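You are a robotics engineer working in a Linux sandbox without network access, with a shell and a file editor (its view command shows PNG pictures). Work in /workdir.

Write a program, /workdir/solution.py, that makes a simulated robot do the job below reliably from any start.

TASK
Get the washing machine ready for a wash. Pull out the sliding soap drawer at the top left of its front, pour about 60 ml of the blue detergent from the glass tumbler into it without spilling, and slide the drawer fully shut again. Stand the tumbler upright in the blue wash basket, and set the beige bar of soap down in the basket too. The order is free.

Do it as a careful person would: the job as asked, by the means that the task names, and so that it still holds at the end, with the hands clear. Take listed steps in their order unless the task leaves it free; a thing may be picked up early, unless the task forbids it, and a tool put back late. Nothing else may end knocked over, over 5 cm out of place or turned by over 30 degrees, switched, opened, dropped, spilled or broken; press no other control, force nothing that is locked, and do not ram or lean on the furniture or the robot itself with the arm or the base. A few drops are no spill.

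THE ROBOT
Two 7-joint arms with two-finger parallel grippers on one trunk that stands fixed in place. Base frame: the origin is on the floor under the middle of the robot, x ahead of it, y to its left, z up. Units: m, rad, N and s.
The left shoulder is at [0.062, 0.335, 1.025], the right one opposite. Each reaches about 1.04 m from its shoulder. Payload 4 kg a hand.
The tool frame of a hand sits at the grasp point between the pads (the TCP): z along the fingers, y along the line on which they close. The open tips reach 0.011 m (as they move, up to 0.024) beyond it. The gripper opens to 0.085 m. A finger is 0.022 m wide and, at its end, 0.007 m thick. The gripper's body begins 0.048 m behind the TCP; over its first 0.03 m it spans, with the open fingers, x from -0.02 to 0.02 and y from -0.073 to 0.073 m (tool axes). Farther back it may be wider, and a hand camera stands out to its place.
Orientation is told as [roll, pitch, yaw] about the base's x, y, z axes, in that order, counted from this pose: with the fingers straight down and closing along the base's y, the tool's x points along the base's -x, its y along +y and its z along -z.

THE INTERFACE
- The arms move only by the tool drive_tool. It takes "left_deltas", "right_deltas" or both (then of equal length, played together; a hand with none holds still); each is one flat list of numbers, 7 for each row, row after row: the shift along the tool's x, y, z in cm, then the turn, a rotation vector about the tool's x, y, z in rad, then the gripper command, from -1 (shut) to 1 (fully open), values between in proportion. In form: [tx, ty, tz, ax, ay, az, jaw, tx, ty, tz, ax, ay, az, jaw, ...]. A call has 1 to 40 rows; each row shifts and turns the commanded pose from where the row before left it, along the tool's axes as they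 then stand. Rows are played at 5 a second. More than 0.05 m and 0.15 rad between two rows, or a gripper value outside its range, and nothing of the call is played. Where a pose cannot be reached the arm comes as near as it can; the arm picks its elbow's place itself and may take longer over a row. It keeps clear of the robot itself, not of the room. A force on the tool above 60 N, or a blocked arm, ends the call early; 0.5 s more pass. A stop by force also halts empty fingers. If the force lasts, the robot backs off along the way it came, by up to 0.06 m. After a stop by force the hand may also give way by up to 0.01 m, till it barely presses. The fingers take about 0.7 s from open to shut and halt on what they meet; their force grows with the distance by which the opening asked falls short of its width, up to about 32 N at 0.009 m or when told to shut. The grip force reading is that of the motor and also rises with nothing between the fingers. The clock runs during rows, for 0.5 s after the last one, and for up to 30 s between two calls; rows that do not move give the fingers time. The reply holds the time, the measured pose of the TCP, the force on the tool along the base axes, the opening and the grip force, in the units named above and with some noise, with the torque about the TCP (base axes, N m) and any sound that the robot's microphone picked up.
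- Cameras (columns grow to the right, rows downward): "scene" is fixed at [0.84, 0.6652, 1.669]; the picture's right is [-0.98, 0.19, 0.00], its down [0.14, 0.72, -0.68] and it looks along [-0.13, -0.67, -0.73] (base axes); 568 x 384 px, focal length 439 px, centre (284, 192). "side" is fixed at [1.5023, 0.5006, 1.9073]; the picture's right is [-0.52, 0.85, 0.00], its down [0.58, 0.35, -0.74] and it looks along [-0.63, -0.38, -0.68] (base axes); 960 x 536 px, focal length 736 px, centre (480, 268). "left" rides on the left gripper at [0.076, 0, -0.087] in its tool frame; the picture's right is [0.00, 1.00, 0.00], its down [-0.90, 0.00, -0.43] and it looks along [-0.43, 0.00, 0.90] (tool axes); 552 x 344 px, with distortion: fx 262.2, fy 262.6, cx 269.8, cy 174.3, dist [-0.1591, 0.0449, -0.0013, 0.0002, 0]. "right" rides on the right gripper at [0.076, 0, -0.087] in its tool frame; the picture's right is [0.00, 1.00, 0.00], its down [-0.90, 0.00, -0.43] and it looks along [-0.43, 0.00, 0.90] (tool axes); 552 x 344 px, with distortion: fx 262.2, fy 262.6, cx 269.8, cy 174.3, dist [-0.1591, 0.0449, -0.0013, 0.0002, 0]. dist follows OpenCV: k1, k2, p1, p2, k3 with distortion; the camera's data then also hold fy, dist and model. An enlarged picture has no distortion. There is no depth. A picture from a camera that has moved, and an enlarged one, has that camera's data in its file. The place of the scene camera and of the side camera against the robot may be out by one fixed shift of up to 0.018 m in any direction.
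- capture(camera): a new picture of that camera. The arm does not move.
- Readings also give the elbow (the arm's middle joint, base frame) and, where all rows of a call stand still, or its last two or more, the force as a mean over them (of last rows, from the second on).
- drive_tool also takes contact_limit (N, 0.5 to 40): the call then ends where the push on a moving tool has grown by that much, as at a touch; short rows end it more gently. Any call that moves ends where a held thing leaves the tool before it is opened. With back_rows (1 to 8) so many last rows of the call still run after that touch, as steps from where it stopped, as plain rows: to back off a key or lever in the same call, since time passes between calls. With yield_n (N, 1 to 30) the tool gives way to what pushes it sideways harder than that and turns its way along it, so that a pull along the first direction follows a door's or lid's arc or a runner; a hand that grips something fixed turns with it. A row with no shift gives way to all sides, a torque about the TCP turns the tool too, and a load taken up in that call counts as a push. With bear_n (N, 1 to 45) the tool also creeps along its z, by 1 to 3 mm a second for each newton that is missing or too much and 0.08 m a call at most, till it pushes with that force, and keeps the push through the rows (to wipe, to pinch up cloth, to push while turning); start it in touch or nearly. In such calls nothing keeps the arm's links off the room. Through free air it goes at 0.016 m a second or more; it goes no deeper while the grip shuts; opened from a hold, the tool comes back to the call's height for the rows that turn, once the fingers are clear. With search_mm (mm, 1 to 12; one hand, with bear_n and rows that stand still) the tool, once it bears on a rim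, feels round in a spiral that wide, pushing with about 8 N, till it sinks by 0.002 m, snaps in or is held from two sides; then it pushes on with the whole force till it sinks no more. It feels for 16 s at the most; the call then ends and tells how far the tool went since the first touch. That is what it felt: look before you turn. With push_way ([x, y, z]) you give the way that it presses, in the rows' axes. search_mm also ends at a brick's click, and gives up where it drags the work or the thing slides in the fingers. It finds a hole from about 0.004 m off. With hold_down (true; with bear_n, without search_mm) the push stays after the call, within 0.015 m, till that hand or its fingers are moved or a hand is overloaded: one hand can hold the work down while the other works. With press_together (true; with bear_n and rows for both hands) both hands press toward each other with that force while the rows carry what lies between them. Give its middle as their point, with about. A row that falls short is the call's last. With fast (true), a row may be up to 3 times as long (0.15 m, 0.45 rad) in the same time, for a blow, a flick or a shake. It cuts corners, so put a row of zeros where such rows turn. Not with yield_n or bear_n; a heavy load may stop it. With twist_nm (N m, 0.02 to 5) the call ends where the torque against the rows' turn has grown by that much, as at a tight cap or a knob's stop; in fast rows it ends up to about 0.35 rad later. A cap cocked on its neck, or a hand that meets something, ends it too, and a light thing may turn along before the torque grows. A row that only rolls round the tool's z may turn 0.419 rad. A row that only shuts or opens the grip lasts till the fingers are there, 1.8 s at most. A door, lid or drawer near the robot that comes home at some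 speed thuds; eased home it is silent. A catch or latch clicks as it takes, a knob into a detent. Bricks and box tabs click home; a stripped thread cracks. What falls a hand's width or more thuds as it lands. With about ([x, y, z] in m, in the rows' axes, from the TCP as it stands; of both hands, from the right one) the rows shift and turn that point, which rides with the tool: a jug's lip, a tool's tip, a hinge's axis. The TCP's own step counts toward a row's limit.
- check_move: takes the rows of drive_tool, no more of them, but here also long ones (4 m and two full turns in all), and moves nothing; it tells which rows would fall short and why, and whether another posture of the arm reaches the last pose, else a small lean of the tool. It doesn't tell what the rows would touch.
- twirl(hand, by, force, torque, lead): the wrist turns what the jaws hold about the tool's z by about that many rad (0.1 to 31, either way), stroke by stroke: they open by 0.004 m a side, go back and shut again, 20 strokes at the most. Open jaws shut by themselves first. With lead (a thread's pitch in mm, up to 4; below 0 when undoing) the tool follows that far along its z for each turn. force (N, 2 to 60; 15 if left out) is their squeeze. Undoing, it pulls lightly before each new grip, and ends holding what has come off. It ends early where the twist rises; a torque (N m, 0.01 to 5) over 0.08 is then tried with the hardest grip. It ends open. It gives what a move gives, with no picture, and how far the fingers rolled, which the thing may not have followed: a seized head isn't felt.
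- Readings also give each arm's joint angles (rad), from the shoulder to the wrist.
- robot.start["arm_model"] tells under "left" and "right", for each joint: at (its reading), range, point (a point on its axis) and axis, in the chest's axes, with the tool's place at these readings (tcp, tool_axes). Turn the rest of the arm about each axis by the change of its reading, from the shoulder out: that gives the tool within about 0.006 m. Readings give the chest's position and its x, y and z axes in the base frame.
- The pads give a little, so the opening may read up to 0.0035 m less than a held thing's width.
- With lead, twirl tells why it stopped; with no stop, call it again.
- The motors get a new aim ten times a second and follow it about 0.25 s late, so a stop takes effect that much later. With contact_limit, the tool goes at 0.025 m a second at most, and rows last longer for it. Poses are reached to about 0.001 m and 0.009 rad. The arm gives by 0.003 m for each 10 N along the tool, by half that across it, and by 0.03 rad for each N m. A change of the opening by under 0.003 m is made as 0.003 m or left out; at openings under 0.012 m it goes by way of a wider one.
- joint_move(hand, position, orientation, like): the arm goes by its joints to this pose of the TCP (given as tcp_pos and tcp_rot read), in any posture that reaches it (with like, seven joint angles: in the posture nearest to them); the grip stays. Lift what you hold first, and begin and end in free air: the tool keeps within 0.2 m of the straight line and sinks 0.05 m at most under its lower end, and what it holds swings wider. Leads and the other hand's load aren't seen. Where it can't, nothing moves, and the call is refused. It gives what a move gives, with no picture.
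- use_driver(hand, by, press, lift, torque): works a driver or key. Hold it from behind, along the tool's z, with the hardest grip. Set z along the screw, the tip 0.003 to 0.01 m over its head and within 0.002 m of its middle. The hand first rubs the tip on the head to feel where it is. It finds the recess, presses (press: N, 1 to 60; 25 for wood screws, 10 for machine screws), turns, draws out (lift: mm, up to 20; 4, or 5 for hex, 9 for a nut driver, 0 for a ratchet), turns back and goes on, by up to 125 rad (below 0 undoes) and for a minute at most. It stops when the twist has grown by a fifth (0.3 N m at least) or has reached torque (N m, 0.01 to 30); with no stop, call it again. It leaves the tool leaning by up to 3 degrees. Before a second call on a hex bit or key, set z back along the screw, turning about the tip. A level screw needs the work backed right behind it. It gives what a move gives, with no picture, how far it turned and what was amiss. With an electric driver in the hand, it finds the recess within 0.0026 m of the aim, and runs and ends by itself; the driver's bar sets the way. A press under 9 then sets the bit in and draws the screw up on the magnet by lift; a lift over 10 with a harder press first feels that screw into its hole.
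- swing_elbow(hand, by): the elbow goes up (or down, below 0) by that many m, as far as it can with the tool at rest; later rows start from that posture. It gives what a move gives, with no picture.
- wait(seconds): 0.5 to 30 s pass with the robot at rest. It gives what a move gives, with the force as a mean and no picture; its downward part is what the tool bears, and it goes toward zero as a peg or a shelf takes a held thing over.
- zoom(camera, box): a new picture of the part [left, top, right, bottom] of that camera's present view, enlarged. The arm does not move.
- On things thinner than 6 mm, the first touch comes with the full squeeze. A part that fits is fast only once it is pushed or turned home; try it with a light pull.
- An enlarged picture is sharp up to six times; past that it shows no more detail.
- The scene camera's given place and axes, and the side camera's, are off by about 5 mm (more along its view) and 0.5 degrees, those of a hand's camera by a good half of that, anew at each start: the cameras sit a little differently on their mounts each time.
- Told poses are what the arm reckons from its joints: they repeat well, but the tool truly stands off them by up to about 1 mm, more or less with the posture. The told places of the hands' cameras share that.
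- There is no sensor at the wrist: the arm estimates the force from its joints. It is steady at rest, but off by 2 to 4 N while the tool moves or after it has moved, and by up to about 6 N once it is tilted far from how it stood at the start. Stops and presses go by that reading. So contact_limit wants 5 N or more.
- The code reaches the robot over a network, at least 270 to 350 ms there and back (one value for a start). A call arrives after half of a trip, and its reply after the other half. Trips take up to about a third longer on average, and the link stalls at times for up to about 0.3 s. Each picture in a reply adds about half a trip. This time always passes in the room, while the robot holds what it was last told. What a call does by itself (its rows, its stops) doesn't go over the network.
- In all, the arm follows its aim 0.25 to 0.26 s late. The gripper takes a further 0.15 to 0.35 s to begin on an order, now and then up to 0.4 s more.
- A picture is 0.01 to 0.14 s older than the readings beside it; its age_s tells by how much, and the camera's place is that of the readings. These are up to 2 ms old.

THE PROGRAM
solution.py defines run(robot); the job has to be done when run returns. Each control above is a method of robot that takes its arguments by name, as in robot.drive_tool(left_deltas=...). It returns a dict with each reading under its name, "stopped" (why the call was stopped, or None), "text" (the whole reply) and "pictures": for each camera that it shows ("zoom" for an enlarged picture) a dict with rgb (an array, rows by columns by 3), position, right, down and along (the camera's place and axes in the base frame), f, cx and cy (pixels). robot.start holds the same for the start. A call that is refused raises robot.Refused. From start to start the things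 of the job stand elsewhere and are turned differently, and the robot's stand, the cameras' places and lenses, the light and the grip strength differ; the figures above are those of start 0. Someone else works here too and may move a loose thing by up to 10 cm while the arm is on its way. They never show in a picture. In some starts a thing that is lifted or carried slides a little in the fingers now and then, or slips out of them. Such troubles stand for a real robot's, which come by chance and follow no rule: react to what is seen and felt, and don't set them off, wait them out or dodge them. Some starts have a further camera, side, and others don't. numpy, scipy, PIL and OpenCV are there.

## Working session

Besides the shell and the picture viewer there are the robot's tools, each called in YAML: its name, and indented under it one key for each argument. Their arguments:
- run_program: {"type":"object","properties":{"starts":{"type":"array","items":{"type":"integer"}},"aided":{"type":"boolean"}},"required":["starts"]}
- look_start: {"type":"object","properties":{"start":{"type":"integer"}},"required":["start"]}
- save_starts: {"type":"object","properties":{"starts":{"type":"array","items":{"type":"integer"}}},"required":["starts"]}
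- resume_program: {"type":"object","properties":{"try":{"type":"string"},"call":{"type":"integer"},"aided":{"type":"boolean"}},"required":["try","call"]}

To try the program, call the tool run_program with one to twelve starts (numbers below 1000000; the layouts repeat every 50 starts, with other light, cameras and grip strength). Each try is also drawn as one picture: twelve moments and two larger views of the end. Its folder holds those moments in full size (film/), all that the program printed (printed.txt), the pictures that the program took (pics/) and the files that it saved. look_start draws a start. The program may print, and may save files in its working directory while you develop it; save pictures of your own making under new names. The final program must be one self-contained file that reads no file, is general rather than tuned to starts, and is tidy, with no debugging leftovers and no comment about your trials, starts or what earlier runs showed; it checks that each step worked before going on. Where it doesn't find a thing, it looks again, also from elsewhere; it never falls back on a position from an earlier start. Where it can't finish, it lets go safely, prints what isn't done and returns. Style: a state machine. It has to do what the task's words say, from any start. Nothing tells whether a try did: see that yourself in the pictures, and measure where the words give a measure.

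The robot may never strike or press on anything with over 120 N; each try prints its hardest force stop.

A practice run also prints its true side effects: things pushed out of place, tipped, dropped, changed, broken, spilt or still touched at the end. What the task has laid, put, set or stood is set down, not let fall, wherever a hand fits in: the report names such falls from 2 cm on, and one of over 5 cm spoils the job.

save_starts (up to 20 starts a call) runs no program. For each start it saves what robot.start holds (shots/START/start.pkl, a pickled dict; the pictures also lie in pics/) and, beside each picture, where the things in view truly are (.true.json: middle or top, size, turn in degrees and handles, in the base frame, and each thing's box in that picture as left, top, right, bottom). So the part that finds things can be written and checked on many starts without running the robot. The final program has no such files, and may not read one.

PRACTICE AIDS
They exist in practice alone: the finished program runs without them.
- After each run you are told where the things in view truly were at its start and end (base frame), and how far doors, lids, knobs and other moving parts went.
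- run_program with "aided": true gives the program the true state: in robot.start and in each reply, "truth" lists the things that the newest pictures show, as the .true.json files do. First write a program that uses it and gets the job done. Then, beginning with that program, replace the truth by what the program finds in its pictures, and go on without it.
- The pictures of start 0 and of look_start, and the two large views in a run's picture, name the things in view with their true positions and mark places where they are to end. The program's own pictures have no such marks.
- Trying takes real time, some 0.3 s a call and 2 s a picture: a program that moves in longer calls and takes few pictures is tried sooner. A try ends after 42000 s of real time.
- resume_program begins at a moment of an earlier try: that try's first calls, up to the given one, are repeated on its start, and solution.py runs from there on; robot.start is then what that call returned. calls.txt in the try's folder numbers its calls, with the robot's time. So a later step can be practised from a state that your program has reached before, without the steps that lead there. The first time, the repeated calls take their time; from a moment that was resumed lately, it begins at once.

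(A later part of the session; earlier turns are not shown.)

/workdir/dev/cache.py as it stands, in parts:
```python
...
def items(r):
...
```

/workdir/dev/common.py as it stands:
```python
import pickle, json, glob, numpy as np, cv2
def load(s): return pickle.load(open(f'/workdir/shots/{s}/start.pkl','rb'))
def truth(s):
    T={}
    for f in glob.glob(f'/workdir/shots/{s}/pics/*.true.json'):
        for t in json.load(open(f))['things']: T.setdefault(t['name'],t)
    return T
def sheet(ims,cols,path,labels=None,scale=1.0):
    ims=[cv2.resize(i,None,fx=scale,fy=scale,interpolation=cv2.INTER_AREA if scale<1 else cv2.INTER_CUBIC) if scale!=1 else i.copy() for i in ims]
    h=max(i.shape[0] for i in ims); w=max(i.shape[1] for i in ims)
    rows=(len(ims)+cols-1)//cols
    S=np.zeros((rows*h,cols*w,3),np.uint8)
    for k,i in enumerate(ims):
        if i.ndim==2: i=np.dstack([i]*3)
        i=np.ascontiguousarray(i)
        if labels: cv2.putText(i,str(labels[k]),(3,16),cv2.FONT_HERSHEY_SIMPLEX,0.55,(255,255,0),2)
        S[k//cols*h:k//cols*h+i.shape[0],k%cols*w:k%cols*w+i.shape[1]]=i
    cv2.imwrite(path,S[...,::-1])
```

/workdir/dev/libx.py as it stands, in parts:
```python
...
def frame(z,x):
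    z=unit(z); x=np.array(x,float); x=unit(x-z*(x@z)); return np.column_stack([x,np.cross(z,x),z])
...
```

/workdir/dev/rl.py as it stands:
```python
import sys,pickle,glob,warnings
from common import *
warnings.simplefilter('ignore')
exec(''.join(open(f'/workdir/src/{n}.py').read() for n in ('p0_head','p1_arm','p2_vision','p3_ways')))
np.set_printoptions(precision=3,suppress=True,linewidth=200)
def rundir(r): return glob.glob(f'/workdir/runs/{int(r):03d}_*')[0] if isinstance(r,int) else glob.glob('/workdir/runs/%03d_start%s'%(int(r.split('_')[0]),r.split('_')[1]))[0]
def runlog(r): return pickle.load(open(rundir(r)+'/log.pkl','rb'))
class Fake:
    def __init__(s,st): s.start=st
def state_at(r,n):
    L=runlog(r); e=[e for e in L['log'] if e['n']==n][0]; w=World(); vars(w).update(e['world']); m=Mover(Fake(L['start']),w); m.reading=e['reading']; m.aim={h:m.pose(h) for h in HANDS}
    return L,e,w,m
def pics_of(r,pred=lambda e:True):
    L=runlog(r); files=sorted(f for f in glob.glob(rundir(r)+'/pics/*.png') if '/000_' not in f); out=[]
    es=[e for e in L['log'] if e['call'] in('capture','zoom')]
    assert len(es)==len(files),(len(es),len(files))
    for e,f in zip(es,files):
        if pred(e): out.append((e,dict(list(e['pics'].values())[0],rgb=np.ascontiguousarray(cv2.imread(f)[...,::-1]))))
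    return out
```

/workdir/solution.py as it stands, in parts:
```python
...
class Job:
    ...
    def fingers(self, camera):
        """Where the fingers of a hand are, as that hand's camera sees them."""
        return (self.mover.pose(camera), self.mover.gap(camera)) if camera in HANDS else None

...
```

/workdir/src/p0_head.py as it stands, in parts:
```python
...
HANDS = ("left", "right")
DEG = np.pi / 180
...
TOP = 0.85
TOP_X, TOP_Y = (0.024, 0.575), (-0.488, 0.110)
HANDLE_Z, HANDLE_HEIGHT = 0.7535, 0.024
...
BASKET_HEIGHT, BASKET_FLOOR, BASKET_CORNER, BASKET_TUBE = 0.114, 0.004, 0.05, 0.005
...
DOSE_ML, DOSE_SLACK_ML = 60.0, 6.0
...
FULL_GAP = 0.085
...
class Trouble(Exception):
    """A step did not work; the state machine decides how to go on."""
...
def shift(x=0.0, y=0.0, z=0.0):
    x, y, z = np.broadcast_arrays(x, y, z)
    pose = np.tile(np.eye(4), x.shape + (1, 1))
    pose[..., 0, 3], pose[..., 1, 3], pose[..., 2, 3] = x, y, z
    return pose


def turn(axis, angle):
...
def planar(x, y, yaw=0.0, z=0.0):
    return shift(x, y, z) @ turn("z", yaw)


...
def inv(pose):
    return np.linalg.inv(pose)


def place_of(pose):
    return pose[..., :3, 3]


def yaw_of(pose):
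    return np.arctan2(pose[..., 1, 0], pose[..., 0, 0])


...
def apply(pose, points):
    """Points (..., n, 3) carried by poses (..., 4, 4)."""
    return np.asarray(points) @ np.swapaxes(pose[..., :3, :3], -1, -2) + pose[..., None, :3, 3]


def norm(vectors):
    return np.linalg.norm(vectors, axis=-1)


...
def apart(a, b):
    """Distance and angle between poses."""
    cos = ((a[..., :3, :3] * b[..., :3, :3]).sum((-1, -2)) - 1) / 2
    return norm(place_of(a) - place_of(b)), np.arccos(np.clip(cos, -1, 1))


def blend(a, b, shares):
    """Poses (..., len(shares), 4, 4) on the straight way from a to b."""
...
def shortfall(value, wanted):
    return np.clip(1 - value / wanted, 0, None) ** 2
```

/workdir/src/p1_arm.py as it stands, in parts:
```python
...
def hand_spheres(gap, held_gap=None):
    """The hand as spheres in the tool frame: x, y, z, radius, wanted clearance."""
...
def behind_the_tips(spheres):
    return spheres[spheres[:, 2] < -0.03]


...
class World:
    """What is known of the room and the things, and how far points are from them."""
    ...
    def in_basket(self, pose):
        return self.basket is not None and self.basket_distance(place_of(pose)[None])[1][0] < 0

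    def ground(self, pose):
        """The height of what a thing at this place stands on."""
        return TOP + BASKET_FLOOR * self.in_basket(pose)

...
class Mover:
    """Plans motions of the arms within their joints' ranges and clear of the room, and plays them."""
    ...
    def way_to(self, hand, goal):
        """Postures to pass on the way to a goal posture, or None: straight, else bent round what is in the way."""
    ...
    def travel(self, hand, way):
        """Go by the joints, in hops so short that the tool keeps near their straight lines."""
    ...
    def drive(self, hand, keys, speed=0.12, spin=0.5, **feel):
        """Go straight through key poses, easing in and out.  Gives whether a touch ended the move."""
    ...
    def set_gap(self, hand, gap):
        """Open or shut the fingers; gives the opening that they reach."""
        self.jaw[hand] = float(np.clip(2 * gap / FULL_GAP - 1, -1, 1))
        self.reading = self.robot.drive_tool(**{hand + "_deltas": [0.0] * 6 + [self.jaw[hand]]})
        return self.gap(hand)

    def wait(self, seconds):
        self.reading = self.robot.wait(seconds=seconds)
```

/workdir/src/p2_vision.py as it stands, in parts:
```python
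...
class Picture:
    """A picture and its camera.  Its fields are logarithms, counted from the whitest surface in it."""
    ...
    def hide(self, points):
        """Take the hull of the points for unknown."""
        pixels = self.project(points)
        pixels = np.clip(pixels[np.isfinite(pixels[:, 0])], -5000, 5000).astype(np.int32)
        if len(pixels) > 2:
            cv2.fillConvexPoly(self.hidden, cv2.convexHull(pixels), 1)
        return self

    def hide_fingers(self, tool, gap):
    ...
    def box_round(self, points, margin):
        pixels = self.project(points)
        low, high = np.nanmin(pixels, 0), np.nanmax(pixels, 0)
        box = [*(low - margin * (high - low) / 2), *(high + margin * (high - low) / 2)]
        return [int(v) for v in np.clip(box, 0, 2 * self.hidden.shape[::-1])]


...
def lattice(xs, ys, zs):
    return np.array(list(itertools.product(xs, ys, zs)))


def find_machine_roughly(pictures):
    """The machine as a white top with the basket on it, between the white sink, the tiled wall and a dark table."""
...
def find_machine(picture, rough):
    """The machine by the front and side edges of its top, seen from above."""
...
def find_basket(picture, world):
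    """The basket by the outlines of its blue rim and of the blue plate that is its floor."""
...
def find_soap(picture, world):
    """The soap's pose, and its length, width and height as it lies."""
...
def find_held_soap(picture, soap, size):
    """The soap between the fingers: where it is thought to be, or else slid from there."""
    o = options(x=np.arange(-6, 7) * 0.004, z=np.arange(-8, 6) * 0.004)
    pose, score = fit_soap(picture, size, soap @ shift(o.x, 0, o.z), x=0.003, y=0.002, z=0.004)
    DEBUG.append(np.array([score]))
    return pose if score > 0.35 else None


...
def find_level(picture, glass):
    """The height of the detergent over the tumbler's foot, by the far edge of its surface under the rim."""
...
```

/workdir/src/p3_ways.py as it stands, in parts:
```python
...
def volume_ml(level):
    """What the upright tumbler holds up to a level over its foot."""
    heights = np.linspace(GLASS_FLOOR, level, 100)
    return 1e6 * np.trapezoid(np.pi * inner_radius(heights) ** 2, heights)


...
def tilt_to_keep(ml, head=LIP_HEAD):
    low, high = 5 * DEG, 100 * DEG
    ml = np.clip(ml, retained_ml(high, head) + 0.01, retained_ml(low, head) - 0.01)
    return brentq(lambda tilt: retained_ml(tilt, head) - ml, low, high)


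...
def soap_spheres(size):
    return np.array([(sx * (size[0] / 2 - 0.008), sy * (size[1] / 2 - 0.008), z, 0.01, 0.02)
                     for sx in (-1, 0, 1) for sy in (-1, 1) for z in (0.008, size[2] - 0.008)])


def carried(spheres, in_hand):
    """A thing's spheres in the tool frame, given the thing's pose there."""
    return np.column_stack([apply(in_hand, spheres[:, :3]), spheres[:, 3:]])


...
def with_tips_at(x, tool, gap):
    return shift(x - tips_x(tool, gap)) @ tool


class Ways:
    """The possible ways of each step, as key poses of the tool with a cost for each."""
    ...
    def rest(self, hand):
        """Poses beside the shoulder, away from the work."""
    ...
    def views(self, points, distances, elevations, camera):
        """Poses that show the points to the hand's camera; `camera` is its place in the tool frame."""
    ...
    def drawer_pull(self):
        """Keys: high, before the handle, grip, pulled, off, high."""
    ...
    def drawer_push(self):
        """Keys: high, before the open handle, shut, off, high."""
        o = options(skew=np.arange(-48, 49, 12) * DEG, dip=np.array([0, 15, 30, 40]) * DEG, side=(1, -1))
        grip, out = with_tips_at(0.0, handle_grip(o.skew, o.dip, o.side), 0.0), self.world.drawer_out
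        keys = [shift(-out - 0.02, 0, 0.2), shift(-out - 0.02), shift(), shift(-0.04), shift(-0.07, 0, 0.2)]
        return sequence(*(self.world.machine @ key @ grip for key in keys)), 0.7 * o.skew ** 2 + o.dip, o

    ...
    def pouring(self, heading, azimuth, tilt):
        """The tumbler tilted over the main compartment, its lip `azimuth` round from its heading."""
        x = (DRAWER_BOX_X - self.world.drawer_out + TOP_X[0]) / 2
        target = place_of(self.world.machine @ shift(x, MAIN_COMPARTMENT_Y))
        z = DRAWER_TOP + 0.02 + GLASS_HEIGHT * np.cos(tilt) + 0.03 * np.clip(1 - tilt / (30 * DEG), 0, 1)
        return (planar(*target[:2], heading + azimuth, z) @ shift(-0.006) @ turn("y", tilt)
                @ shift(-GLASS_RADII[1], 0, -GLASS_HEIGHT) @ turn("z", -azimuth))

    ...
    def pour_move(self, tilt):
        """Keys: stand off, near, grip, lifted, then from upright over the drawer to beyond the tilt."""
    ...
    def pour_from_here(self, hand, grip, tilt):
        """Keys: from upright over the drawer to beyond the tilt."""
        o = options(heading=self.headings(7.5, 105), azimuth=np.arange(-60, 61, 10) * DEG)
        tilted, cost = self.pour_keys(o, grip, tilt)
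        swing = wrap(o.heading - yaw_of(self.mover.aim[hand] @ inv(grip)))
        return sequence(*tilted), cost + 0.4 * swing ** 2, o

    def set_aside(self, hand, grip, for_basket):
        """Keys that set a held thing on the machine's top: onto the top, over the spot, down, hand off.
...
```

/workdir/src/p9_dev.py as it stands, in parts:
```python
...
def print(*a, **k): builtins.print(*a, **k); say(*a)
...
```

```bash
cd /workdir/dev; cat vl.py v2.py cache.py; cat pt.sh; head -30 plantest.py
```

```text
from rl import *
import time
D=pickle.load(open('/workdir/dev/data.pkl','rb'))
def pic(d): return Picture(d['data']).hide_fingers(d['tool'],d['gap'])
def get(r,n): return [d for d in D if d['run']==r and d['n']==n][0]
def draw(im,p,pts,c=(0,255,0),k=1):
    for u in p.project(np.reshape(pts,(-1,3))):
        if np.isfinite(u[0]) and abs(u).max()<5000: cv2.circle(im,(int(round(u[0]*k+(k-1)/2)),int(round(u[1]*k+(k-1)/2))),1,c,-1)
    return im
def fields(p): return (255*np.dstack([p.beige,p.white*.8,p.blue])).astype(np.uint8)
from vl import *
import os
what=sys.argv[1]; rng=np.random.default_rng(0); runs=sys.argv[2:]
def world(d,known=True):
    w=World(); T=d['true']; w.machine=T['machine']; w.basket=T['basket']
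    if known: w.soap=T['soap']; w.glass=shift(*place_of(T['glass']))
    return w
N={'basket':'wash basket','soap':'laundry soap','glass':'detergent tumbler'}
if __name__=='__main__':
  for d in D:
    if d['call']=='zoom' or runs and d['run'] not in runs: continue
    p=pic(d); T=d['true']; w=world(d,not os.environ.get('U')); t=time.time(); DEBUG.clear()
    if what=='machine':
        if d['state']!='survey' and d['n']>9: continue
        m=find_machine(p,T['machine']@planar(*rng.uniform(-.04,.04,2),rng.uniform(-.1,.1)))
    elif what=='basket':
        
        vis=np.isfinite(p.read(p.layer(p.light),apply(T['basket'],rounded_rectangle(BASKET_RIM,.05,.11)[0]))).mean()
        if vis<.3 or d['state']=='take_glass_to_pour' and d['run']!='12_1' or d['state']=='pour': continue
        if d['held']: p.hide(apply(d['tool']@inv(d['held']['grip']),glass_outline() if d['held']['name']=='glass' else lattice((-.043,.043),(-.028,.028),(0,.04))))
        w.basket=None if os.environ.get('U') else T['basket']@planar(.005,-.005,.03); m=find_basket(p,w)
    elif what=='soap':
        if d['held'] and d['held']['name']=='soap': continue
        m=find_soap(p,w)[0]
    else:
        if d['held'] and d['held']['name']=='glass': continue
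        m=find_glass(p,w)
    if what in('soap','glass'):
        pts=apply(T[what],glass_outline()[24:] if what=='glass' else lattice((-.04,0,.04),(-.027,.027),(0,.04))); vis=np.isfinite(p.read(p.layer(p.light),pts)).mean()
        dented=what=='soap' and d['run'] in('12_1','12_7','12_48') and d['n']>24
        if dented: continue
        if vis<.7:
            if m is None and DEBUG: print('NONE',DEBUG[-1][0].round(2))
            if m is None or apart(m,T[what])[0]<.02: continue
            print('FALSE',end=' ')
    s=f"{d['run']} {d['n']} {d['state'][-5:]} {DEBUG[-1].round(2) if DEBUG else ''}"
    if m is None: print(s,None); continue
    e=inv(T[what])@m; print(s,(place_of(e)[:2]*1000).round().astype(int),'' if what=='glass' else round(wrap(2*yaw_of(e))/2/DEG))
from rl import *
import sys,os
from plantest import true_world
def true_of(T):
    w=World()
    d=T['washing machine soap drawer']; a=unit(np.array(d['axis'])); h=np.array(d['handles'][0])-a*d['now']
    w.machine=planar(h[0],h[1],np.arctan2(-a[1],-a[0]))@shift(-.002)
    f=lambda n:planar(*T[n]['centre'][:2],T[n]['yaw']*DEG,T[n]['foot_top_z'][0])
    return dict(machine=w.machine,basket=f('wash basket'),soap=f('laundry soap'),glass=f('detergent tumbler'))
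def tool_of(rd,h):
    p=shift(*rd[h+'_tcp_pos']); p[:3,:3]=Rotation.from_euler('xyz',rd[h+'_tcp_rot']).as_matrix()@Mover.DOWN; return p
def items(r):
    L=runlog(r); T={t['name']:t for t in L['start'].get('truth') or []}; P={e['n']:p for e,p in pics_of(r)}; out=[]; last=None
    for e in L['log']:
        seen=set()
        for t in e['truth'] or []: T[t['name']]=t; seen.add(t['name'])
        if e['n'] in P:
            h=e['kw']['camera']
            if h not in HANDS: continue
            tool=tool_of(e['reading'],h)
            key=(e['call'],tuple(tool[:3].round(2).ravel()))
            if key in [o['key'] for o in out[-6:]]: continue
            out.append(dict(key=key,run=r,n=e['n'],call=e['call'],state=e['state'],stack=e['stack'],hand=h,tool=tool,gap=e['reading'][h+'_finger_gap'],held=e['held'],world=e['world'],data=P[e['n']],true=true_of(T) if T else None,T=dict(T),seen=seen))
    return out
if __name__=='__main__':
    D=pickle.load(open('data.pkl','rb')) if os.path.exists('data.pkl') else []
    for r in sys.argv[1:]:
        it=items(r); print(r,len(it)); D=[d for d in D if d['run']!=r]+it
    pickle.dump(D,open('data.pkl','wb'))
#!/bin/bash
a=("$@"); n=$((${#a[@]}/2))
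OMP_NUM_THREADS=1 timeout 550 python plantest.py ${a[@]:0:$n} > p1.txt 2>&1 &  OMP_NUM_THREADS=1 timeout 550 python plantest.py ${a[@]:$n} > p2.txt 2>&1; wait; cat p1.txt p2.txt | cut -c1-420
import sys,time
from common import *
exec(''.join(open(f'/workdir/src/{n}.py').read() for n in ('p0_head','p1_arm','p2_vision','p3_ways')))
np.set_printoptions(precision=2,suppress=True,linewidth=200)
def true_world(T,w=None):
    w=w or World()
    d=T['washing machine soap drawer']; a=unit(np.array(d['axis'])); h=np.array(d['handles'][0])-a*d['now']
    w.machine=planar(h[0],h[1],np.arctan2(-a[1],-a[0]))@shift(-.002)
    f=lambda n:planar(*T[n]['centre'][:2],T[n]['yaw']*DEG,TOP)
    w.basket=f('wash basket'); w.soap=f('laundry soap'); w.glass=planar(*T['detergent tumbler']['centre'][:2],0,TOP)
    return w
class Fake:
    def __init__(s,st): s.start=st
def setq(m,h,q):
    m.reading=dict(m.reading); P=m.arms[h].forward(q[None])[0][0]
    m.reading[h+'_joint angles']=list(q); m.reading[h+'_tcp_pos']=list(P[:3,3]); m.reading[h+'_tcp_rot']=Rotation.from_matrix(P[:3,:3]@m.DOWN).as_euler('xyz'); m.aim[h]=P
def follow(m,h,keys):
    q=m.joints(h)[None]
    for k in keys:
        for P in blend(m.aim[h],k,np.linspace(0,1,25)[1:]): q=m.arms[h].pursue(q,P[None],2)
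        setq(m,h,q[0])
if __name__=='__main__':
  import warnings; warnings.simplefilter('ignore')
  for s in map(int,sys.argv[1:]):
    S=load(s); w=true_world(truth(s)); m=Mover(Fake(S),w); W=Ways(m,w); out=[]
    def T(name,fn):
        t=time.time()
        try: p=fn(); out.append(f"{name} {p.hand[0]} {p.cost:.1f}{'v' if p.way and len(p.way)>1 else ''} ({time.time()-t:.0f}s)"); return p
        except Trouble as e: out.append(f'{name} FAIL {e}')
    for h in HANDS:
```

```bash
cd /workdir/dev; python - <<'E'
from rl import *
for r in ('11_2','12_1','12_7','12_31','12_48'):
    L=runlog(r)
    for e in L['log']:
        if e['reading'].get('heard') and e['call'] not in('capture','zoom'): print(r,e['n'],e['state'],e['stack'][2:4],e['reading']['heard'])
print([k for k in L['log'][5]['reading']])
E
cat ../runs/012_start31/detail.txt | cut -c1-150 | head -50
```

```text
11_2 98 shut_drawer ['push_handle', 'loud_push'] click
12_1 140 shut_drawer ['push_handle', 'loud_push'] click
12_7 154 shut_drawer ['push_handle', 'loud_push'] click
12_31 83 shut_drawer ['push_handle', 'loud_push'] click
12_48 144 shut_drawer ['push_handle', 'loud_push'] click
['stopped', 'text', 't', 'left_tcp_pos', 'left_tcp_rot', 'left_contact_force', 'left_ft_torque', 'left_finger_gap', 'left_gripper_force', 'left_joint angles', 'left_elbow', 'right_tcp_pos', 'right_tcp_rot', 'right_contact_force', 'right_ft_torque', 'right_finger_gap', 'right_gripper_force', 'right_joint angles', 'right_elbow', 'chest position', 'chest axes']
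== #0 t=0 wall=0 survey
   plan left cost 2.8 hd 30 dip 70 (0.0s)
   plan right cost 0.1 hd 0 dip 70 (0.0s)
   plan left cost 0.1 hd 0 dip 65 (0.0s)
== #5 t=21 wall=25 find_things
== #8 t=21 wall=29 take_soap
   plan left cost 0.3 hd -58 dip 65 (0.4s)
== #18 t=44 wall=63 stow
   plan left cost 1.7 hd 80 dip 65 (0.1s)
== #25 t=67 wall=103 open_drawer
   plan left cost 1.4 hd 0 dip -0 (1.8s)
   #34 t=93 drive_tool stopped: stopped in row 13 (left hand): the force on the tool changed by as much as was asked; the commanded pose now l F=[1.5,
   tips at 0.0001 F=[ 1.5 -0.5 -1.3]
== #41 t=111 wall=162 take_glass_to_pour
   plan left cost 0.5 hd -15 dip 20 (0.4s)
121 ml in the tumbler, 0 ml poured
== #55 t=141 wall=211 pour
   plan left cost 0.0 hd -15 dip 56 (0.2s)
== #69 t=183 wall=445 gauge
   plan left cost 0.1 hd -15 dip 20 (0.3s)
57 ml in the tumbler, 64 ml poured
== #78 t=199 wall=491 shut_drawer
   plan left cost 0.4 hd -12 dip 15 (0.2s)
   #83 t=223 drive_tool stopped: stopped in row 19 (left hand): the force on the tool changed by as much as was asked; the commanded pose now l F=[-1.
   tips at 0.0013 F=[-1.4 -1.3  0.4]
== #84 t=227 wall=898 take_glass
   plan left cost 0.1 hd 0 dip 38 (0.4s)
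== #96 t=248 wall=976 stow
   plan left cost 1.3 hd 0 dip 38 (0.4s)
== #104 t=271 wall=1059 finish
== end #106 t=277 wall=1074
```

```bash
cd /workdir/dev; OMP_NUM_THREADS=1 timeout 500 python v2.py basket 2>&1 | awk '{printf "%s | ", $0} END {print ""}' | sed 's/  */ /g' | cut -c1-5000
```

```text
11_2 28 stow [55. 52. 93. 3.] [ 1 -3] 1 | 11_2 33 stow [55. 47. 98. 3.] [ 0 -3] 1 | 11_2 84 gauge [42. 81. 96. -3.] [8 0] 0 | 11_2 89 gauge [ 66. 100. 92. -3.] [ 8 -3] 1 | 11_2 108 glass [37. 34. 97. 2.] [ 5 -3] 1 | 11_2 117 glass [39. 41. 93. 1.] [ 2 -4] 1 | 11_2 119 stow [24. 36. 95. 2.] [1 1] -1 | 11_2 125 stow [35. 31. 99. 4.] [-1 -2] 1 | 12_1 101 _pour [ 68. 100. 88. 7.] [ 0 -3] 0 | 12_1 105 _pour [34. 52. 91. 6.] [-1 -3] 0 | 12_1 107 _pour [30. 45. 94. 7.] [-2 -6] 0 | 12_1 112 _pour [38. 61. 90. 8.] [-1 -5] 1 | 12_1 129 gauge [42. 59. 90. 7.] [ 2 -2] -1 | 12_1 134 gauge [ 58. 100. 89. 7.] [ 2 -3] 0 | 12_1 143 hings [ 32. 100. 70. 3.] [-9 12] -1 | 12_1 152 hings [ 35. 100. 75. 3.] [-5 6] 0 | 12_1 187 glass [53. 56. 94. 3.] [ 3 -5] -1 | 12_1 196 glass [ 72. 100. 95. 0.] [ 2 -2] 0 | 12_1 198 stow [36. 44. 99. 1.] [ 3 -1] 0 | 12_1 204 stow [50. 52. 99. 1.] [ 4 -2] 0 | 12_7 137 gauge [37. 47. 94. 3.] [-4 2] -2 | 12_7 142 gauge [ 73. 100. 95. 2.] [0 2] 0 | 12_7 164 glass [41. 39. 98. 5.] [-2 4] 0 | 12_7 173 glass [ 54. 56. 100. 5.] [1 3] 1 | 12_7 175 stow [ 25. 30. 100. 1.] [7 2] 1 | 12_7 181 stow [ 39. 38. 100. 0.] [8 2] 1 | 12_31 5 urvey [26. 31. 99. -2.] [3 0] 1 | 12_31 20 stow [51. 52. 92. -2.] [4 1] 1 | 12_31 25 stow [48. 45. 94. -2.] [3 1] 1 | 12_31 72 gauge [40. 61. 95. -2.] [-1 -3] 1 | 12_31 77 gauge [ 68. 100. 90. -3.] [-1 -3] 1 | 12_31 87 glass [52. 41. 95. 2.] [2 1] 0 | 12_31 96 glass [72. 84. 96. -3.] [ 1 -3] 0 | 12_31 98 stow [ 24. 31. 100. 1.] [ 2 -2] 1 | 12_31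 104 stow [ 32. 38. 100. 2.] [ 2 -1] 1 | 12_48 131 gauge [40. 56. 88. -1.] [-6 -4] 0 | 12_48 136 gauge [ 59. 100. 79. -1.] [-4 -2] 0 | 12_48 153 glass [53. 59. 93. -4.] [ 6 -3] 0 | 12_48 162 glass [63. 77. 92. -4.] [ 4 -2] 0 | 12_48 164 stow [49. 62. 98. 1.] [2 0] 0 | 13_31 5 urvey [26. 30. 99. -4.] [ 3 -1] 1 | 
```

```bash
cd /workdir/src; cp p4_job.py ../dev/p4_old.txt; cat > p4_job.py <<'E'

# --------------------------------------------------------------------------- the job

class Job:
    """The state machine.  Each state is a method that gives the name of the next state."""

    GOALS = {"soap": "the soap is not in the basket",
             "dose": "the dose of detergent is not in the drawer",
             "drawer": "the drawer is not shut",
             "tumbler": "the tumbler does not stand in the basket"}
    THINGS = ("basket", "soap", "tumbler")
    NEEDS = {"soap": {"soap", "basket"}, "dose": {"tumbler", "basket"}, "drawer": set(),
             "tumbler": {"tumbler", "basket"}}
    PATIENCE = 5        # troubles after which a goal is given up
    MOVED = 0.012       # a thing that is found this far from its place needs a new plan

    def __init__(self, robot):
        self.robot, self.world = robot, World()
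        self.mover = Mover(robot, self.world)
        self.ways = Ways(self.mover, self.world)
        first = {camera: self.masked(camera, data) for camera, data in robot.start["pictures"].items()}
        self.camera = inv(self.mover.pose("left")) @ first["left"].pose     # in the tool frame
        self.overviews = list(first.values())
        self.hand = None        # the hand that is away from its rest
        self.held = None        # the thing in that hand, and how it is held
        self.way_out = []       # poses through which that hand gets clear
        self.lost, self.stowed = set(self.THINGS), set()
        self.vain_views = []    # places from which a search saw nothing
        self.surveyed = self.handle_felt = self.drawer_open = False
        self.full_ml = self.left_ml = None
        self.gauged, self.pours = True, []
        self.goal, self.troubles = "survey", Counter()

    def run(self):
        state = "choose"
        while state != "end":
            try:
                state = getattr(self, state)()
            except (Trouble, self.robot.Refused) as trouble:
                print(f"{state}: {trouble}")
                self.troubles[self.goal] += 1
                state = "recover" if self.troubles[self.goal] < self.PATIENCE + 3 else "give_up"
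        for goal, lack in self.GOALS.items():
            if not self.reached(goal):
                print("Not done:", lack)

    def reached(self, goal):
        if goal == "dose":
            return self.full_ml is not None and self.full_ml - self.left_ml > DOSE_ML - DOSE_SLACK_ML
        return not self.world.drawer_out if goal == "drawer" else goal in self.stowed

    # ---- states: finding the way

    def choose(self):
        """Take up the first goal that is neither reached nor given up."""
        if not self.surveyed:
            return "survey" if self.troubles["survey"] < self.PATIENCE else "give_up"
        for self.goal in self.GOALS:
            if not self.reached(self.goal) and self.troubles[self.goal] < self.PATIENCE:
                return "find_things" if self.lost else "begin"
        self.goal = "finish"
        return "finish"

    def begin(self):
        """The first step towards the goal."""
        if self.goal != "dose":
            return "shut_drawer" if self.goal == "drawer" else "take_for_basket"
        if not self.gauged:
            return "gauge_from_afar"
        if not self.drawer_open:
            return "shut_drawer" if self.world.drawer_out else "open_drawer"
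        return "take_to_pour"

    def survey(self):
        """Find the machine from afar, and take the arms aside."""
        if not self.place_machine():
            tries = self.troubles["survey"] + 1
            for hand in HANDS:
                self.mover.drive(hand, self.mover.aim[hand] @ turn("z", 0.7 * tries * (-1) ** tries))
                self.overviews.append(self.picture(hand))
            raise Trouble("the machine is not to be seen")
        for hand in HANDS:
            if hand not in self.mover.rest:
                plan = self.mover.plan(*self.ways.rest(hand), hand_spheres(FULL_GAP), (hand,))
                self.mover.travel(hand, plan.way)
                self.mover.rest[hand] = plan.way[-1]
        self.overviews += [self.picture(camera) for camera in self.robot.start["pictures"] if camera not in HANDS]
        self.place_machine()
        return "measure_machine"

    def place_machine(self):
        rough = find_machine_roughly(self.overviews)
        self.world.machine = self.world.machine if rough is None else rough
        return self.world.machine is not None

    def measure_machine(self):
        """Look down on the edges of the machine's top."""
        front = apply(self.world.machine, lattice((-0.02, 0.25), np.add(TOP_Y, (-0.03, 0.03)), [TOP]))
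        keys, cost, eyes = self.ways.views(front, (0.45, 0.38), (85, 78), self.camera)
        over_the_top = apply(inv(self.world.machine), eyes)[:, 0] > 0.05
        for picture in self.search(keys, np.where(over_the_top, cost, np.inf), eyes):
            machine = find_machine(picture, self.world.machine)
            if machine is not None:
                self.world.machine, self.surveyed, self.vain_views = machine, True, []
                return "choose"
            self.overviews.append(picture)
        raise Trouble("the edges of the machine's top are not to be seen")

    def find_things(self):
        """Look for what has no known place, from here and then from elsewhere."""
        top = apply(self.world.machine, lattice((0.08, 0.5), np.add(TOP_Y, (0.05, -0.02)), [TOP + 0.05]))
        here = [self.picture(self.hand)] if self.hand else []
        elsewhere = self.search(*self.ways.views(top, (0.55, 0.45), (60, 50, 70), self.camera))
        for picture in itertools.chain(here, elsewhere):
            for name in self.THINGS:
                if name in self.lost and place_of(picture.pose)[2] > TOP + 0.15:
                    self.find(name, picture)
            if not self.lost:
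                self.vain_views = []
                return "choose"
        if self.lost & self.NEEDS[self.goal]:
            raise Trouble("not to be found: " + ", ".join(sorted(self.lost)))
        return "choose" if self.reached(self.goal) else "begin"

    def finish(self):
        self.park()
        return "end"

    def recover(self):
        """Put down what is held, get clear, and have the things looked for anew."""
        if self.held:
            self.get_clear()
            self.put_aside()
        if self.hand:
            self.mover.set_gap(self.hand, self.mover.gap(self.hand) + 0.03)
            self.get_clear()
        self.lost |= set(self.THINGS) - self.stowed
        return "choose"

    def give_up(self):
        """Lower a held thing onto the machine till it stands, let go and leave."""
        try:
            if self.held:
                self.get_clear()
                over = self.ways.onto_the_top(self.held_pose()) @ self.held.grip
                self.carry(over, contact_limit=9)
                self.carry(shift(z=-0.2) @ over, speed=0.015, contact_limit=6)
                self.way_out = [self.mover.aim[self.hand] @ shift(z=-0.08)]
        except (Trouble, self.robot.Refused) as trouble:
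            print(f"give_up: {trouble}")
        try:
            if self.hand:
                self.held = None
                self.mover.set_gap(self.hand, FULL_GAP)
                self.get_clear()
                self.park()
        except (Trouble, self.robot.Refused) as trouble:
            print(f"give_up: {trouble}")
        return "end"

    # ---- states: soap and tumbler into the basket

    def take_for_basket(self):
        move = self.ways.soap_move if self.goal == "soap" else self.ways.tumbler_move
        try:
            self.take(self.goal, move, BASKET_HEIGHT + 0.025)
        except NoWay:
            return "bring_nearer"
        return "stow"

    def bring_nearer(self):
        """Move a thing that no hand can take where it has to go to a handier place on the top."""
        name = "soap" if self.goal == "soap" else "tumbler"
        self.troubles[self.goal] += 1
        self.take(name, lambda: self.ways.mere_pick_up(name), 0.025)
        self.put_aside()
        return "choose"

    def stow(self):
        """Set the held thing down in the basket, and see that it is there."""
        name, hand = self.held.name, self.hand
        drop_off = self.ways.soap_drop_off if name == "soap" else self.ways.tumbler_drop_off
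        for _ in range(4):
            over, down = self.plan_carry(*drop_off(hand, self.held.grip)).keys
            self.carry(over)
            slid = self.check_grip()
            if self.basket_stays() and not slid:
                break
        else:
            raise Trouble("the basket or the held thing keeps moving")
        self.way_out = [over]
        self.set_down(down)
        self.way_out.insert(0, shift(z=0.02) @ self.mover.aim[hand])
        self.get_clear()
        self.look_again(name, others=True)
        if name not in self.stowed:
            raise Trouble(f"the {name} is not in the basket")
        return "choose"

    def basket_stays(self):
        """Whether the basket lies under the held thing as planned.  Else it is found, stepping back if need be."""
        for step in range(3):
            if step:
                self.carry(self.plan_carry(*self.ways.step_back(self.mover.aim[self.hand])).keys)
            picture = self.picture(self.hand).hide(apply(self.held_pose(), self.held.outline))
            moved = self.find("basket", picture, glimpse=True)
            if moved is not None:
                if moved > self.MOVED and "soap" in self.stowed:
                    self.find("soap", picture)
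                return moved < 0.008 and not step
        self.lost.add("basket")
        raise Trouble("the basket is not where it was")

    # ---- states: the drawer

    def open_drawer(self):
        """Feel for the handle, pinch it and pull."""
        keys, cost, o = self.ways.drawer_pull()
        plan = self.mover.plan(keys, cost, behind_the_tips(hand_spheres(HANDLE_GAP)), skip=("drawer",))
        self.go(plan, HANDLE_GAP if self.handle_felt else 0.0)
        high, before, grip, pulled, off, clear = inv(self.world.machine) @ plan.keys
        self.way_out = [plan.keys[1], plan.keys[0]]
        self.reach(before)
        if not self.handle_felt:
            if not self.push_handle(before, 0.018, 6):
                raise Trouble("the finger tips did not meet the handle")
            self.world.machine, self.handle_felt = self.world.machine @ shift(self.tips_x()), True
            self.reach(before)
            self.mover.set_gap(self.hand, HANDLE_GAP)
        if self.reach(grip, contact_limit=10):
            raise Trouble("the fingers met something before the handle")
        if abs(self.mover.set_gap(self.hand, 0.0) - HANDLE_HEIGHT) > 0.012:
            raise Trouble("the fingers missed the handle")
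        self.world.drawer_out = o.out[plan.index]
        self.way_out = [self.world.machine @ off, self.world.machine @ clear]
        self.reach(pulled, speed=0.05)
        if self.mover.gap(self.hand) < HANDLE_HEIGHT / 2:
            raise Trouble("the handle slipped from the fingers")
        self.drawer_open = True
        self.mover.set_gap(self.hand, HANDLE_GAP)
        self.get_clear()
        return "choose"

    def shut_drawer(self):
        """Ease the drawer home with the finger tips, till it clicks or stops where it stood at first."""
        keys, cost, _ = self.ways.drawer_push()
        plan = self.mover.plan(keys, cost, behind_the_tips(hand_spheres(0.0)), skip=("drawer",))
        self.go(plan, 0.0)
        before = inv(self.world.machine) @ plan.keys[1]
        self.way_out, self.drawer_open = [plan.keys[1], plan.keys[0]], False
        self.reach(before)
        self.mover.sounds = ""
        for beyond, force in ((0.012, 18), (0.02, 28), (0.03, 40)):
            self.push_handle(before, beyond, force)
            if "click" in self.mover.sounds and self.tips_x() > -0.003:
                break
        if not -0.003 < self.tips_x() < 0.008:
            raise Trouble("the drawer does not go home")
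        self.world.drawer_out = 0.0
        self.way_out = list(plan.keys[3:])
        self.get_clear()
        return "choose"

    def push_handle(self, tool, beyond, force):
        """Push along the drawer's run, the last bit slowly; gives whether the force was felt."""
        return any(self.reach(with_tips_at(x, tool, 0.0), speed=speed, contact_limit=force)
                   for x, speed in ((-0.015, 0.025), (beyond, 0.008)) if x > self.tips_x())

    def tips_x(self):
        return tips_x(inv(self.world.machine) @ self.mover.pose(self.hand), 0.0)

    def reach(self, pose, **how):
        """Drive to a pose in the machine's frame."""
        return self.mover.drive(self.hand, self.world.machine @ pose, **how)

    # ---- states: pouring

    def take_to_pour(self):
        tilt = 75 * DEG if self.full_ml is None else self.tilt()
        try:
            self.take("tumbler", lambda: self.ways.pour_move(tilt), 0.025)
        except NoWay:
            return "gauge_from_afar" if self.full_ml is None else "bring_nearer"
        return "pour"

    def tilt(self):
        """The tilt that leaves a dose less than there was, allowing for how the last pour went."""
        wanted = tilt_to_keep(self.full_ml - DOSE_ML)
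        return self.pours[-1] + min(wanted - tilt_to_keep(self.left_ml), 12 * DEG) if self.pours else wanted

    def pour(self):
        """Tilt the tumbler about its lip, let it run till it stops, and right it again."""
        tilt, brim = self.tilt(), tilt_to_keep(self.left_ml, 0.0)
        dry = max(min(brim, tilt) - 10 * DEG, 0.0)
        keys, cost, o = self.ways.pour_from_here(self.hand, self.held.grip, tilt)
        plan = self.plan_carry(keys, cost)

        def tilted(first, last):
            angles = np.linspace(first, last, int(abs(last - first) / (4 * DEG)) + 2)[1:]
            return self.ways.pouring(o.heading[plan.index], o.azimuth[plan.index], angles) @ self.held.grip

        self.carry(plan.keys[0])
        self.check_grip()
        self.way_out = list(tilted(dry, 0.0))
        self.carry(tilted(0.0, dry), spin=15 * DEG)
        self.gauged, self.way_out = False, list(tilted(tilt, 0.0))
        for first, last in itertools.pairwise(np.linspace(dry, tilt, 4)):
            self.check_grip()
            self.carry(tilted(first, last), spin=5 * DEG)
        self.mover.wait(9)
        self.pours.append(tilt)
        self.check_grip()
        self.carry(tilted(tilt, dry), spin=12 * DEG)
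        self.mover.wait(1)
        self.carry(tilted(dry, 0.0), spin=20 * DEG)
        self.way_out = []
        return "gauge"

    def gauge(self):
        """Stand the tumbler on the machine and read what is left in it."""
        self.put_aside()
        self.read_level(self.picture(self.hand))
        return "choose"

    def gauge_from_afar(self):
        axis = apply(self.world.tumbler, lattice([0], [0], (0, TUMBLER_HEIGHT)))
        if not any(map(self.read_level, self.search(*self.ways.views(axis, (0.25, 0.3), (40, 34, 46), self.camera)))):
            raise Trouble("the level of the detergent is not to be seen")
        self.vain_views = []
        return "choose"

    def read_level(self, picture):
        """Find the tumbler in a picture and its level in an enlarged one; gives whether both show."""
        level = None
        if self.find("tumbler", picture) is not None:
            box = picture.box_round(apply(self.world.tumbler, tumbler_outline()), 0.3)
            enlarged = self.robot.zoom(camera=self.hand, box=box)["pictures"]["zoom"]
            level = find_level(self.masked(self.hand, enlarged), self.world.tumbler)
        self.gauged = level is not None
        if self.gauged:
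            self.left_ml = volume_ml(level)
            self.full_ml = self.full_ml or self.left_ml
            print(f"{self.left_ml:.0f} ml in the tumbler, {self.full_ml - self.left_ml:.0f} ml poured")
        return self.gauged

    # ---- looking

    def picture(self, camera):
        return self.masked(camera, self.robot.capture(camera=camera)["pictures"][camera])

    def masked(self, camera, data):
        picture = Picture(data)
        return picture.hide_fingers(self.mover.pose(camera), self.mover.gap(camera)) if camera in HANDS else picture

    def search(self, keys, cost, eyes):
        """Pictures from a few of the given views, each away from those that were in vain."""
        for _ in range(3):
            shun = sum(8 * shortfall(norm(eyes - eye), 0.35) for eye in self.vain_views)
            plan = self.mover.plan(keys, cost + shun, hand_spheres(FULL_GAP) + (0, 0, 0, 0.03, 0.03))
            self.go(plan, FULL_GAP)
            yield self.picture(self.hand)
            self.vain_views.append(eyes[plan.index])

    def find(self, name, picture, glimpse=False):
        """Put a thing where the picture shows it; gives how far it has moved, or None where it does not show."""
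        world, before = self.world, getattr(self.world, name)
        if name == "basket":
            found = find_basket(picture, world, glimpse)
        elif name == "soap":
            found, world.soap_size = find_soap(picture, world)
        else:
            found = find_tumbler(picture, world)
        if found is None:
            return None
        far, angle = (0.0, 0.0) if before is None else apart(before, found)
        moved = far + angle * {"basket": 0.15, "soap": 0.06, "tumbler": 0.0}[name]
        setattr(world, name, found)
        self.lost.discard(name)
        if name != "basket":
            self.stowed = self.stowed | {name} if world.in_basket(found) else self.stowed - {name}
        elif moved > self.MOVED:
            for inside in self.stowed:
                setattr(world, inside, found @ inv(before) @ getattr(world, inside))
        return moved

    def look_again(self, name, others=False):
        """Find a thing from where the hand is, and if asked the others in view; gives whether any has been moved."""
        for _ in range(2):
            picture = self.picture(self.hand)
            moved = self.find(name, picture)
            if moved is not None:
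                shifts = [self.find(other, picture) or 0 for other in self.THINGS if others and other != name]
                return moved > self.MOVED or max(shifts, default=0) > 2 * self.MOVED
        self.lost.add(name)
        raise Trouble(f"the {name} is not where it was")

    def seen_in_hand(self):
        """Where the hand's camera sees the held thing, in the tool frame, or None."""
        picture = self.picture(self.hand)
        if self.held.name == "soap":
            seen = find_held_soap(picture, self.held_pose(), self.world.soap_size)
        else:
            seen = find_held_tumbler(picture, self.held_pose())
        return None if seen is None else place_of(inv(self.mover.pose(self.hand)) @ seen)

    def check_grip(self):
        """Allow for it where the held thing has slid in the fingers; gives by how much it has."""
        held, seen = self.held, self.seen_in_hand()
        if seen is None:
            return 0.0
        slide = (seen - held.seen) * (1, 0, 1)
        if norm(slide) < 0.004:
            return 0.0
        held.seen, held.grip, held.slid = seen, held.grip @ shift(*-slide), held.slid + norm(slide)
        return norm(slide)

    # ---- handling

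    def go(self, plan, gap):
        """Send the other hand to rest, and this one to the plan's first pose."""
        if self.hand != plan.hand:
            self.park()
        self.hand = plan.hand
        self.mover.travel(plan.hand, plan.way)
        if abs(self.mover.gap(plan.hand) - gap) > 0.003:
            self.mover.set_gap(plan.hand, gap)

    def park(self):
        if self.hand:
            way = self.mover.way_to(self.hand, self.mover.rest[self.hand])
            if way is None:
                raise Trouble("no clear way back to rest")
            self.mover.travel(self.hand, way)
            self.hand = None

    def get_clear(self):
        way, self.way_out = self.way_out, []
        if way and self.held:
            self.carry(way)
        elif way:
            self.mover.drive(self.hand, way, speed=0.1)

    def come_up_to(self, name, move, width):
        """Bring the open fingers up to a thing, looking on the way whether it is still there; gives the grip."""
        for _ in range(4):
            planned = getattr(self.world, name)
            plan = self.mover.plan(*move(), hand_spheres(FULL_GAP, width), skip=(name,))
            off, near, grip = inv(planned) @ plan.keys[:3]
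            self.go(plan, FULL_GAP)
            if self.look_again(name, others=True):
                continue
            if self.goal == "dose" and self.full_ml is None and not self.read_level(self.picture(self.hand)):
                raise Trouble("the level of the detergent is not to be seen")
            for step in (near, blend(near, grip, [0.35])[0]):
                self.way_out = [getattr(self.world, name) @ key for key in (near, off)]
                self.mover.drive(self.hand, getattr(self.world, name) @ step, speed=0.08)
                if self.look_again(name):
                    break
            else:
                return grip
            self.get_clear()
        raise Trouble(f"the {name} keeps moving")

    def take(self, name, move, lift):
        """Grip a thing, the brittle soap gently, and lift it."""
        width = self.world.soap_size[1] if name == "soap" else 2 * np.mean(TUMBLER_RADII)
        grip = self.come_up_to(name, move, width)
        if self.mover.drive(self.hand, getattr(self.world, name) @ grip, contact_limit=9):
            raise Trouble(f"the fingers met something on their way round the {name}")
        gap = self.mover.set_gap(self.hand, width - SOAP_SQUEEZE if name == "soap" else 0.0)
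        if self.mover.grip_force(self.hand) < 4.5:
            self.mover.set_gap(self.hand, width + 0.004)
            gap = self.mover.set_gap(self.hand, width - SOAP_SQUEEZE - 0.002)
        if abs(gap - width) > 0.009 or not self.mover.squeezes(self.hand):
            raise Trouble(f"the fingers missed the {name}")
        if name == "soap":
            outline = soap_outline(self.world.soap_size)
        else:
            outline, grip = tumbler_outline(), turn("z", -np.arctan2(grip[1, 2], grip[0, 2])) @ grip
        self.held = SimpleNamespace(name=name, outline=outline, grip=grip, gap=gap, seen=place_of(inv(grip)), slid=0.0)
        seen = self.seen_in_hand()
        if seen is not None:
            if norm(seen - self.held.seen) > self.MOVED:
                self.held = None
                raise Trouble(f"the {name} does not sit well between the fingers")
            self.held.seen = seen
        setattr(self.world, name, None)
        self.stowed.discard(name)
        stood, self.way_out = self.held_pose(), []
        for height, speed in ((0.015, 0.04), (lift, 0.08)):
            self.carry(shift(z=height) @ stood @ self.held.grip, speed=speed)
            if self.check_grip() > 0.01:
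                self.set_down(stood @ self.held.grip)
                self.way_out = [self.mover.aim[self.hand] @ shift(z=-0.09)]
                raise Trouble(f"the {name} has slid in the fingers")

    def held_pose(self):
        return self.mover.pose(self.hand) @ inv(self.held.grip)

    def plan_carry(self, keys, cost):
        spheres = soap_spheres(self.world.soap_size) if self.held.name == "soap" else tumbler_spheres()
        return self.mover.plan(keys, cost, hand_spheres(self.open_gap(), self.held.gap), (self.hand,),
                               from_here=True, load=carried(spheres, inv(self.held.grip)))

    def open_gap(self):
        return min(self.held.gap + 0.022, FULL_GAP)

    def holding(self):
        return self.mover.gap(self.hand) > self.held.gap - 0.012 and self.mover.squeezes(self.hand)

    def carry(self, keys, speed=0.08, spin=0.4, **feel):
        """Move the held thing, and notice where it leaves the fingers."""
        try:
            return self.mover.drive(self.hand, keys, speed, spin, **feel)
        finally:
            if not self.holding() or "left the tool" in (self.mover.reading["stopped"] or ""):
                self.mover.wait(1)
            if not self.holding():
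                name, self.held = self.held.name, None
                self.way_out = [shift(z=0.06) @ self.mover.aim[self.hand]]
                raise Trouble(f"the {name} has slipped from the fingers")

    def set_down(self, tool):
        """Lower the held thing till it stands, and open the fingers.  One that has slid may hang askew."""
        name, doubt = self.held.name, min(self.held.slid / 2, 0.01)
        above = shift(z=0.015 + doubt) @ tool
        if self.mover.aim[self.hand][2, 3] > above[2, 3] and self.carry(above, contact_limit=9):
            raise Trouble(f"the {name} or the hand met something on the way down")
        self.carry(shift(z=-0.004 - doubt) @ tool, speed=0.008, contact_limit=6)
        pose = self.held_pose()
        self.mover.set_gap(self.hand, self.open_gap())
        self.held = None
        yaw = yaw_of(pose) if name == "soap" else 0.0
        setattr(self.world, name, planar(*place_of(pose)[:2], yaw, self.world.ground(pose)))

    def put_aside(self):
        """Stand the held thing on a free part of the machine's top."""
        for _ in range(3):
            self.check_grip()
            onto, over, down, off = self.plan_carry(*self.ways.set_aside(self.hand, self.held.grip)).keys
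            self.carry([onto, over])
            if not self.check_grip():
                break
        self.way_out = [over]
        self.set_down(down)
        self.way_out = [self.mover.aim[self.hand] @ shift(z=-0.06), off]
        self.get_clear()


def run(robot):
    Job(robot).run()
E
grep -n "glass\|GLASS" p0_head.py p1_arm.py p2_vision.py p3_ways.py | wc -l; grep -ln "glass\|GLASS" ../dev/*.py
```

```text
42
../dev/cache.py
../dev/plantest.py
../dev/t1.py
../dev/v2.py
../dev/v3.py
../dev/v7.py
```

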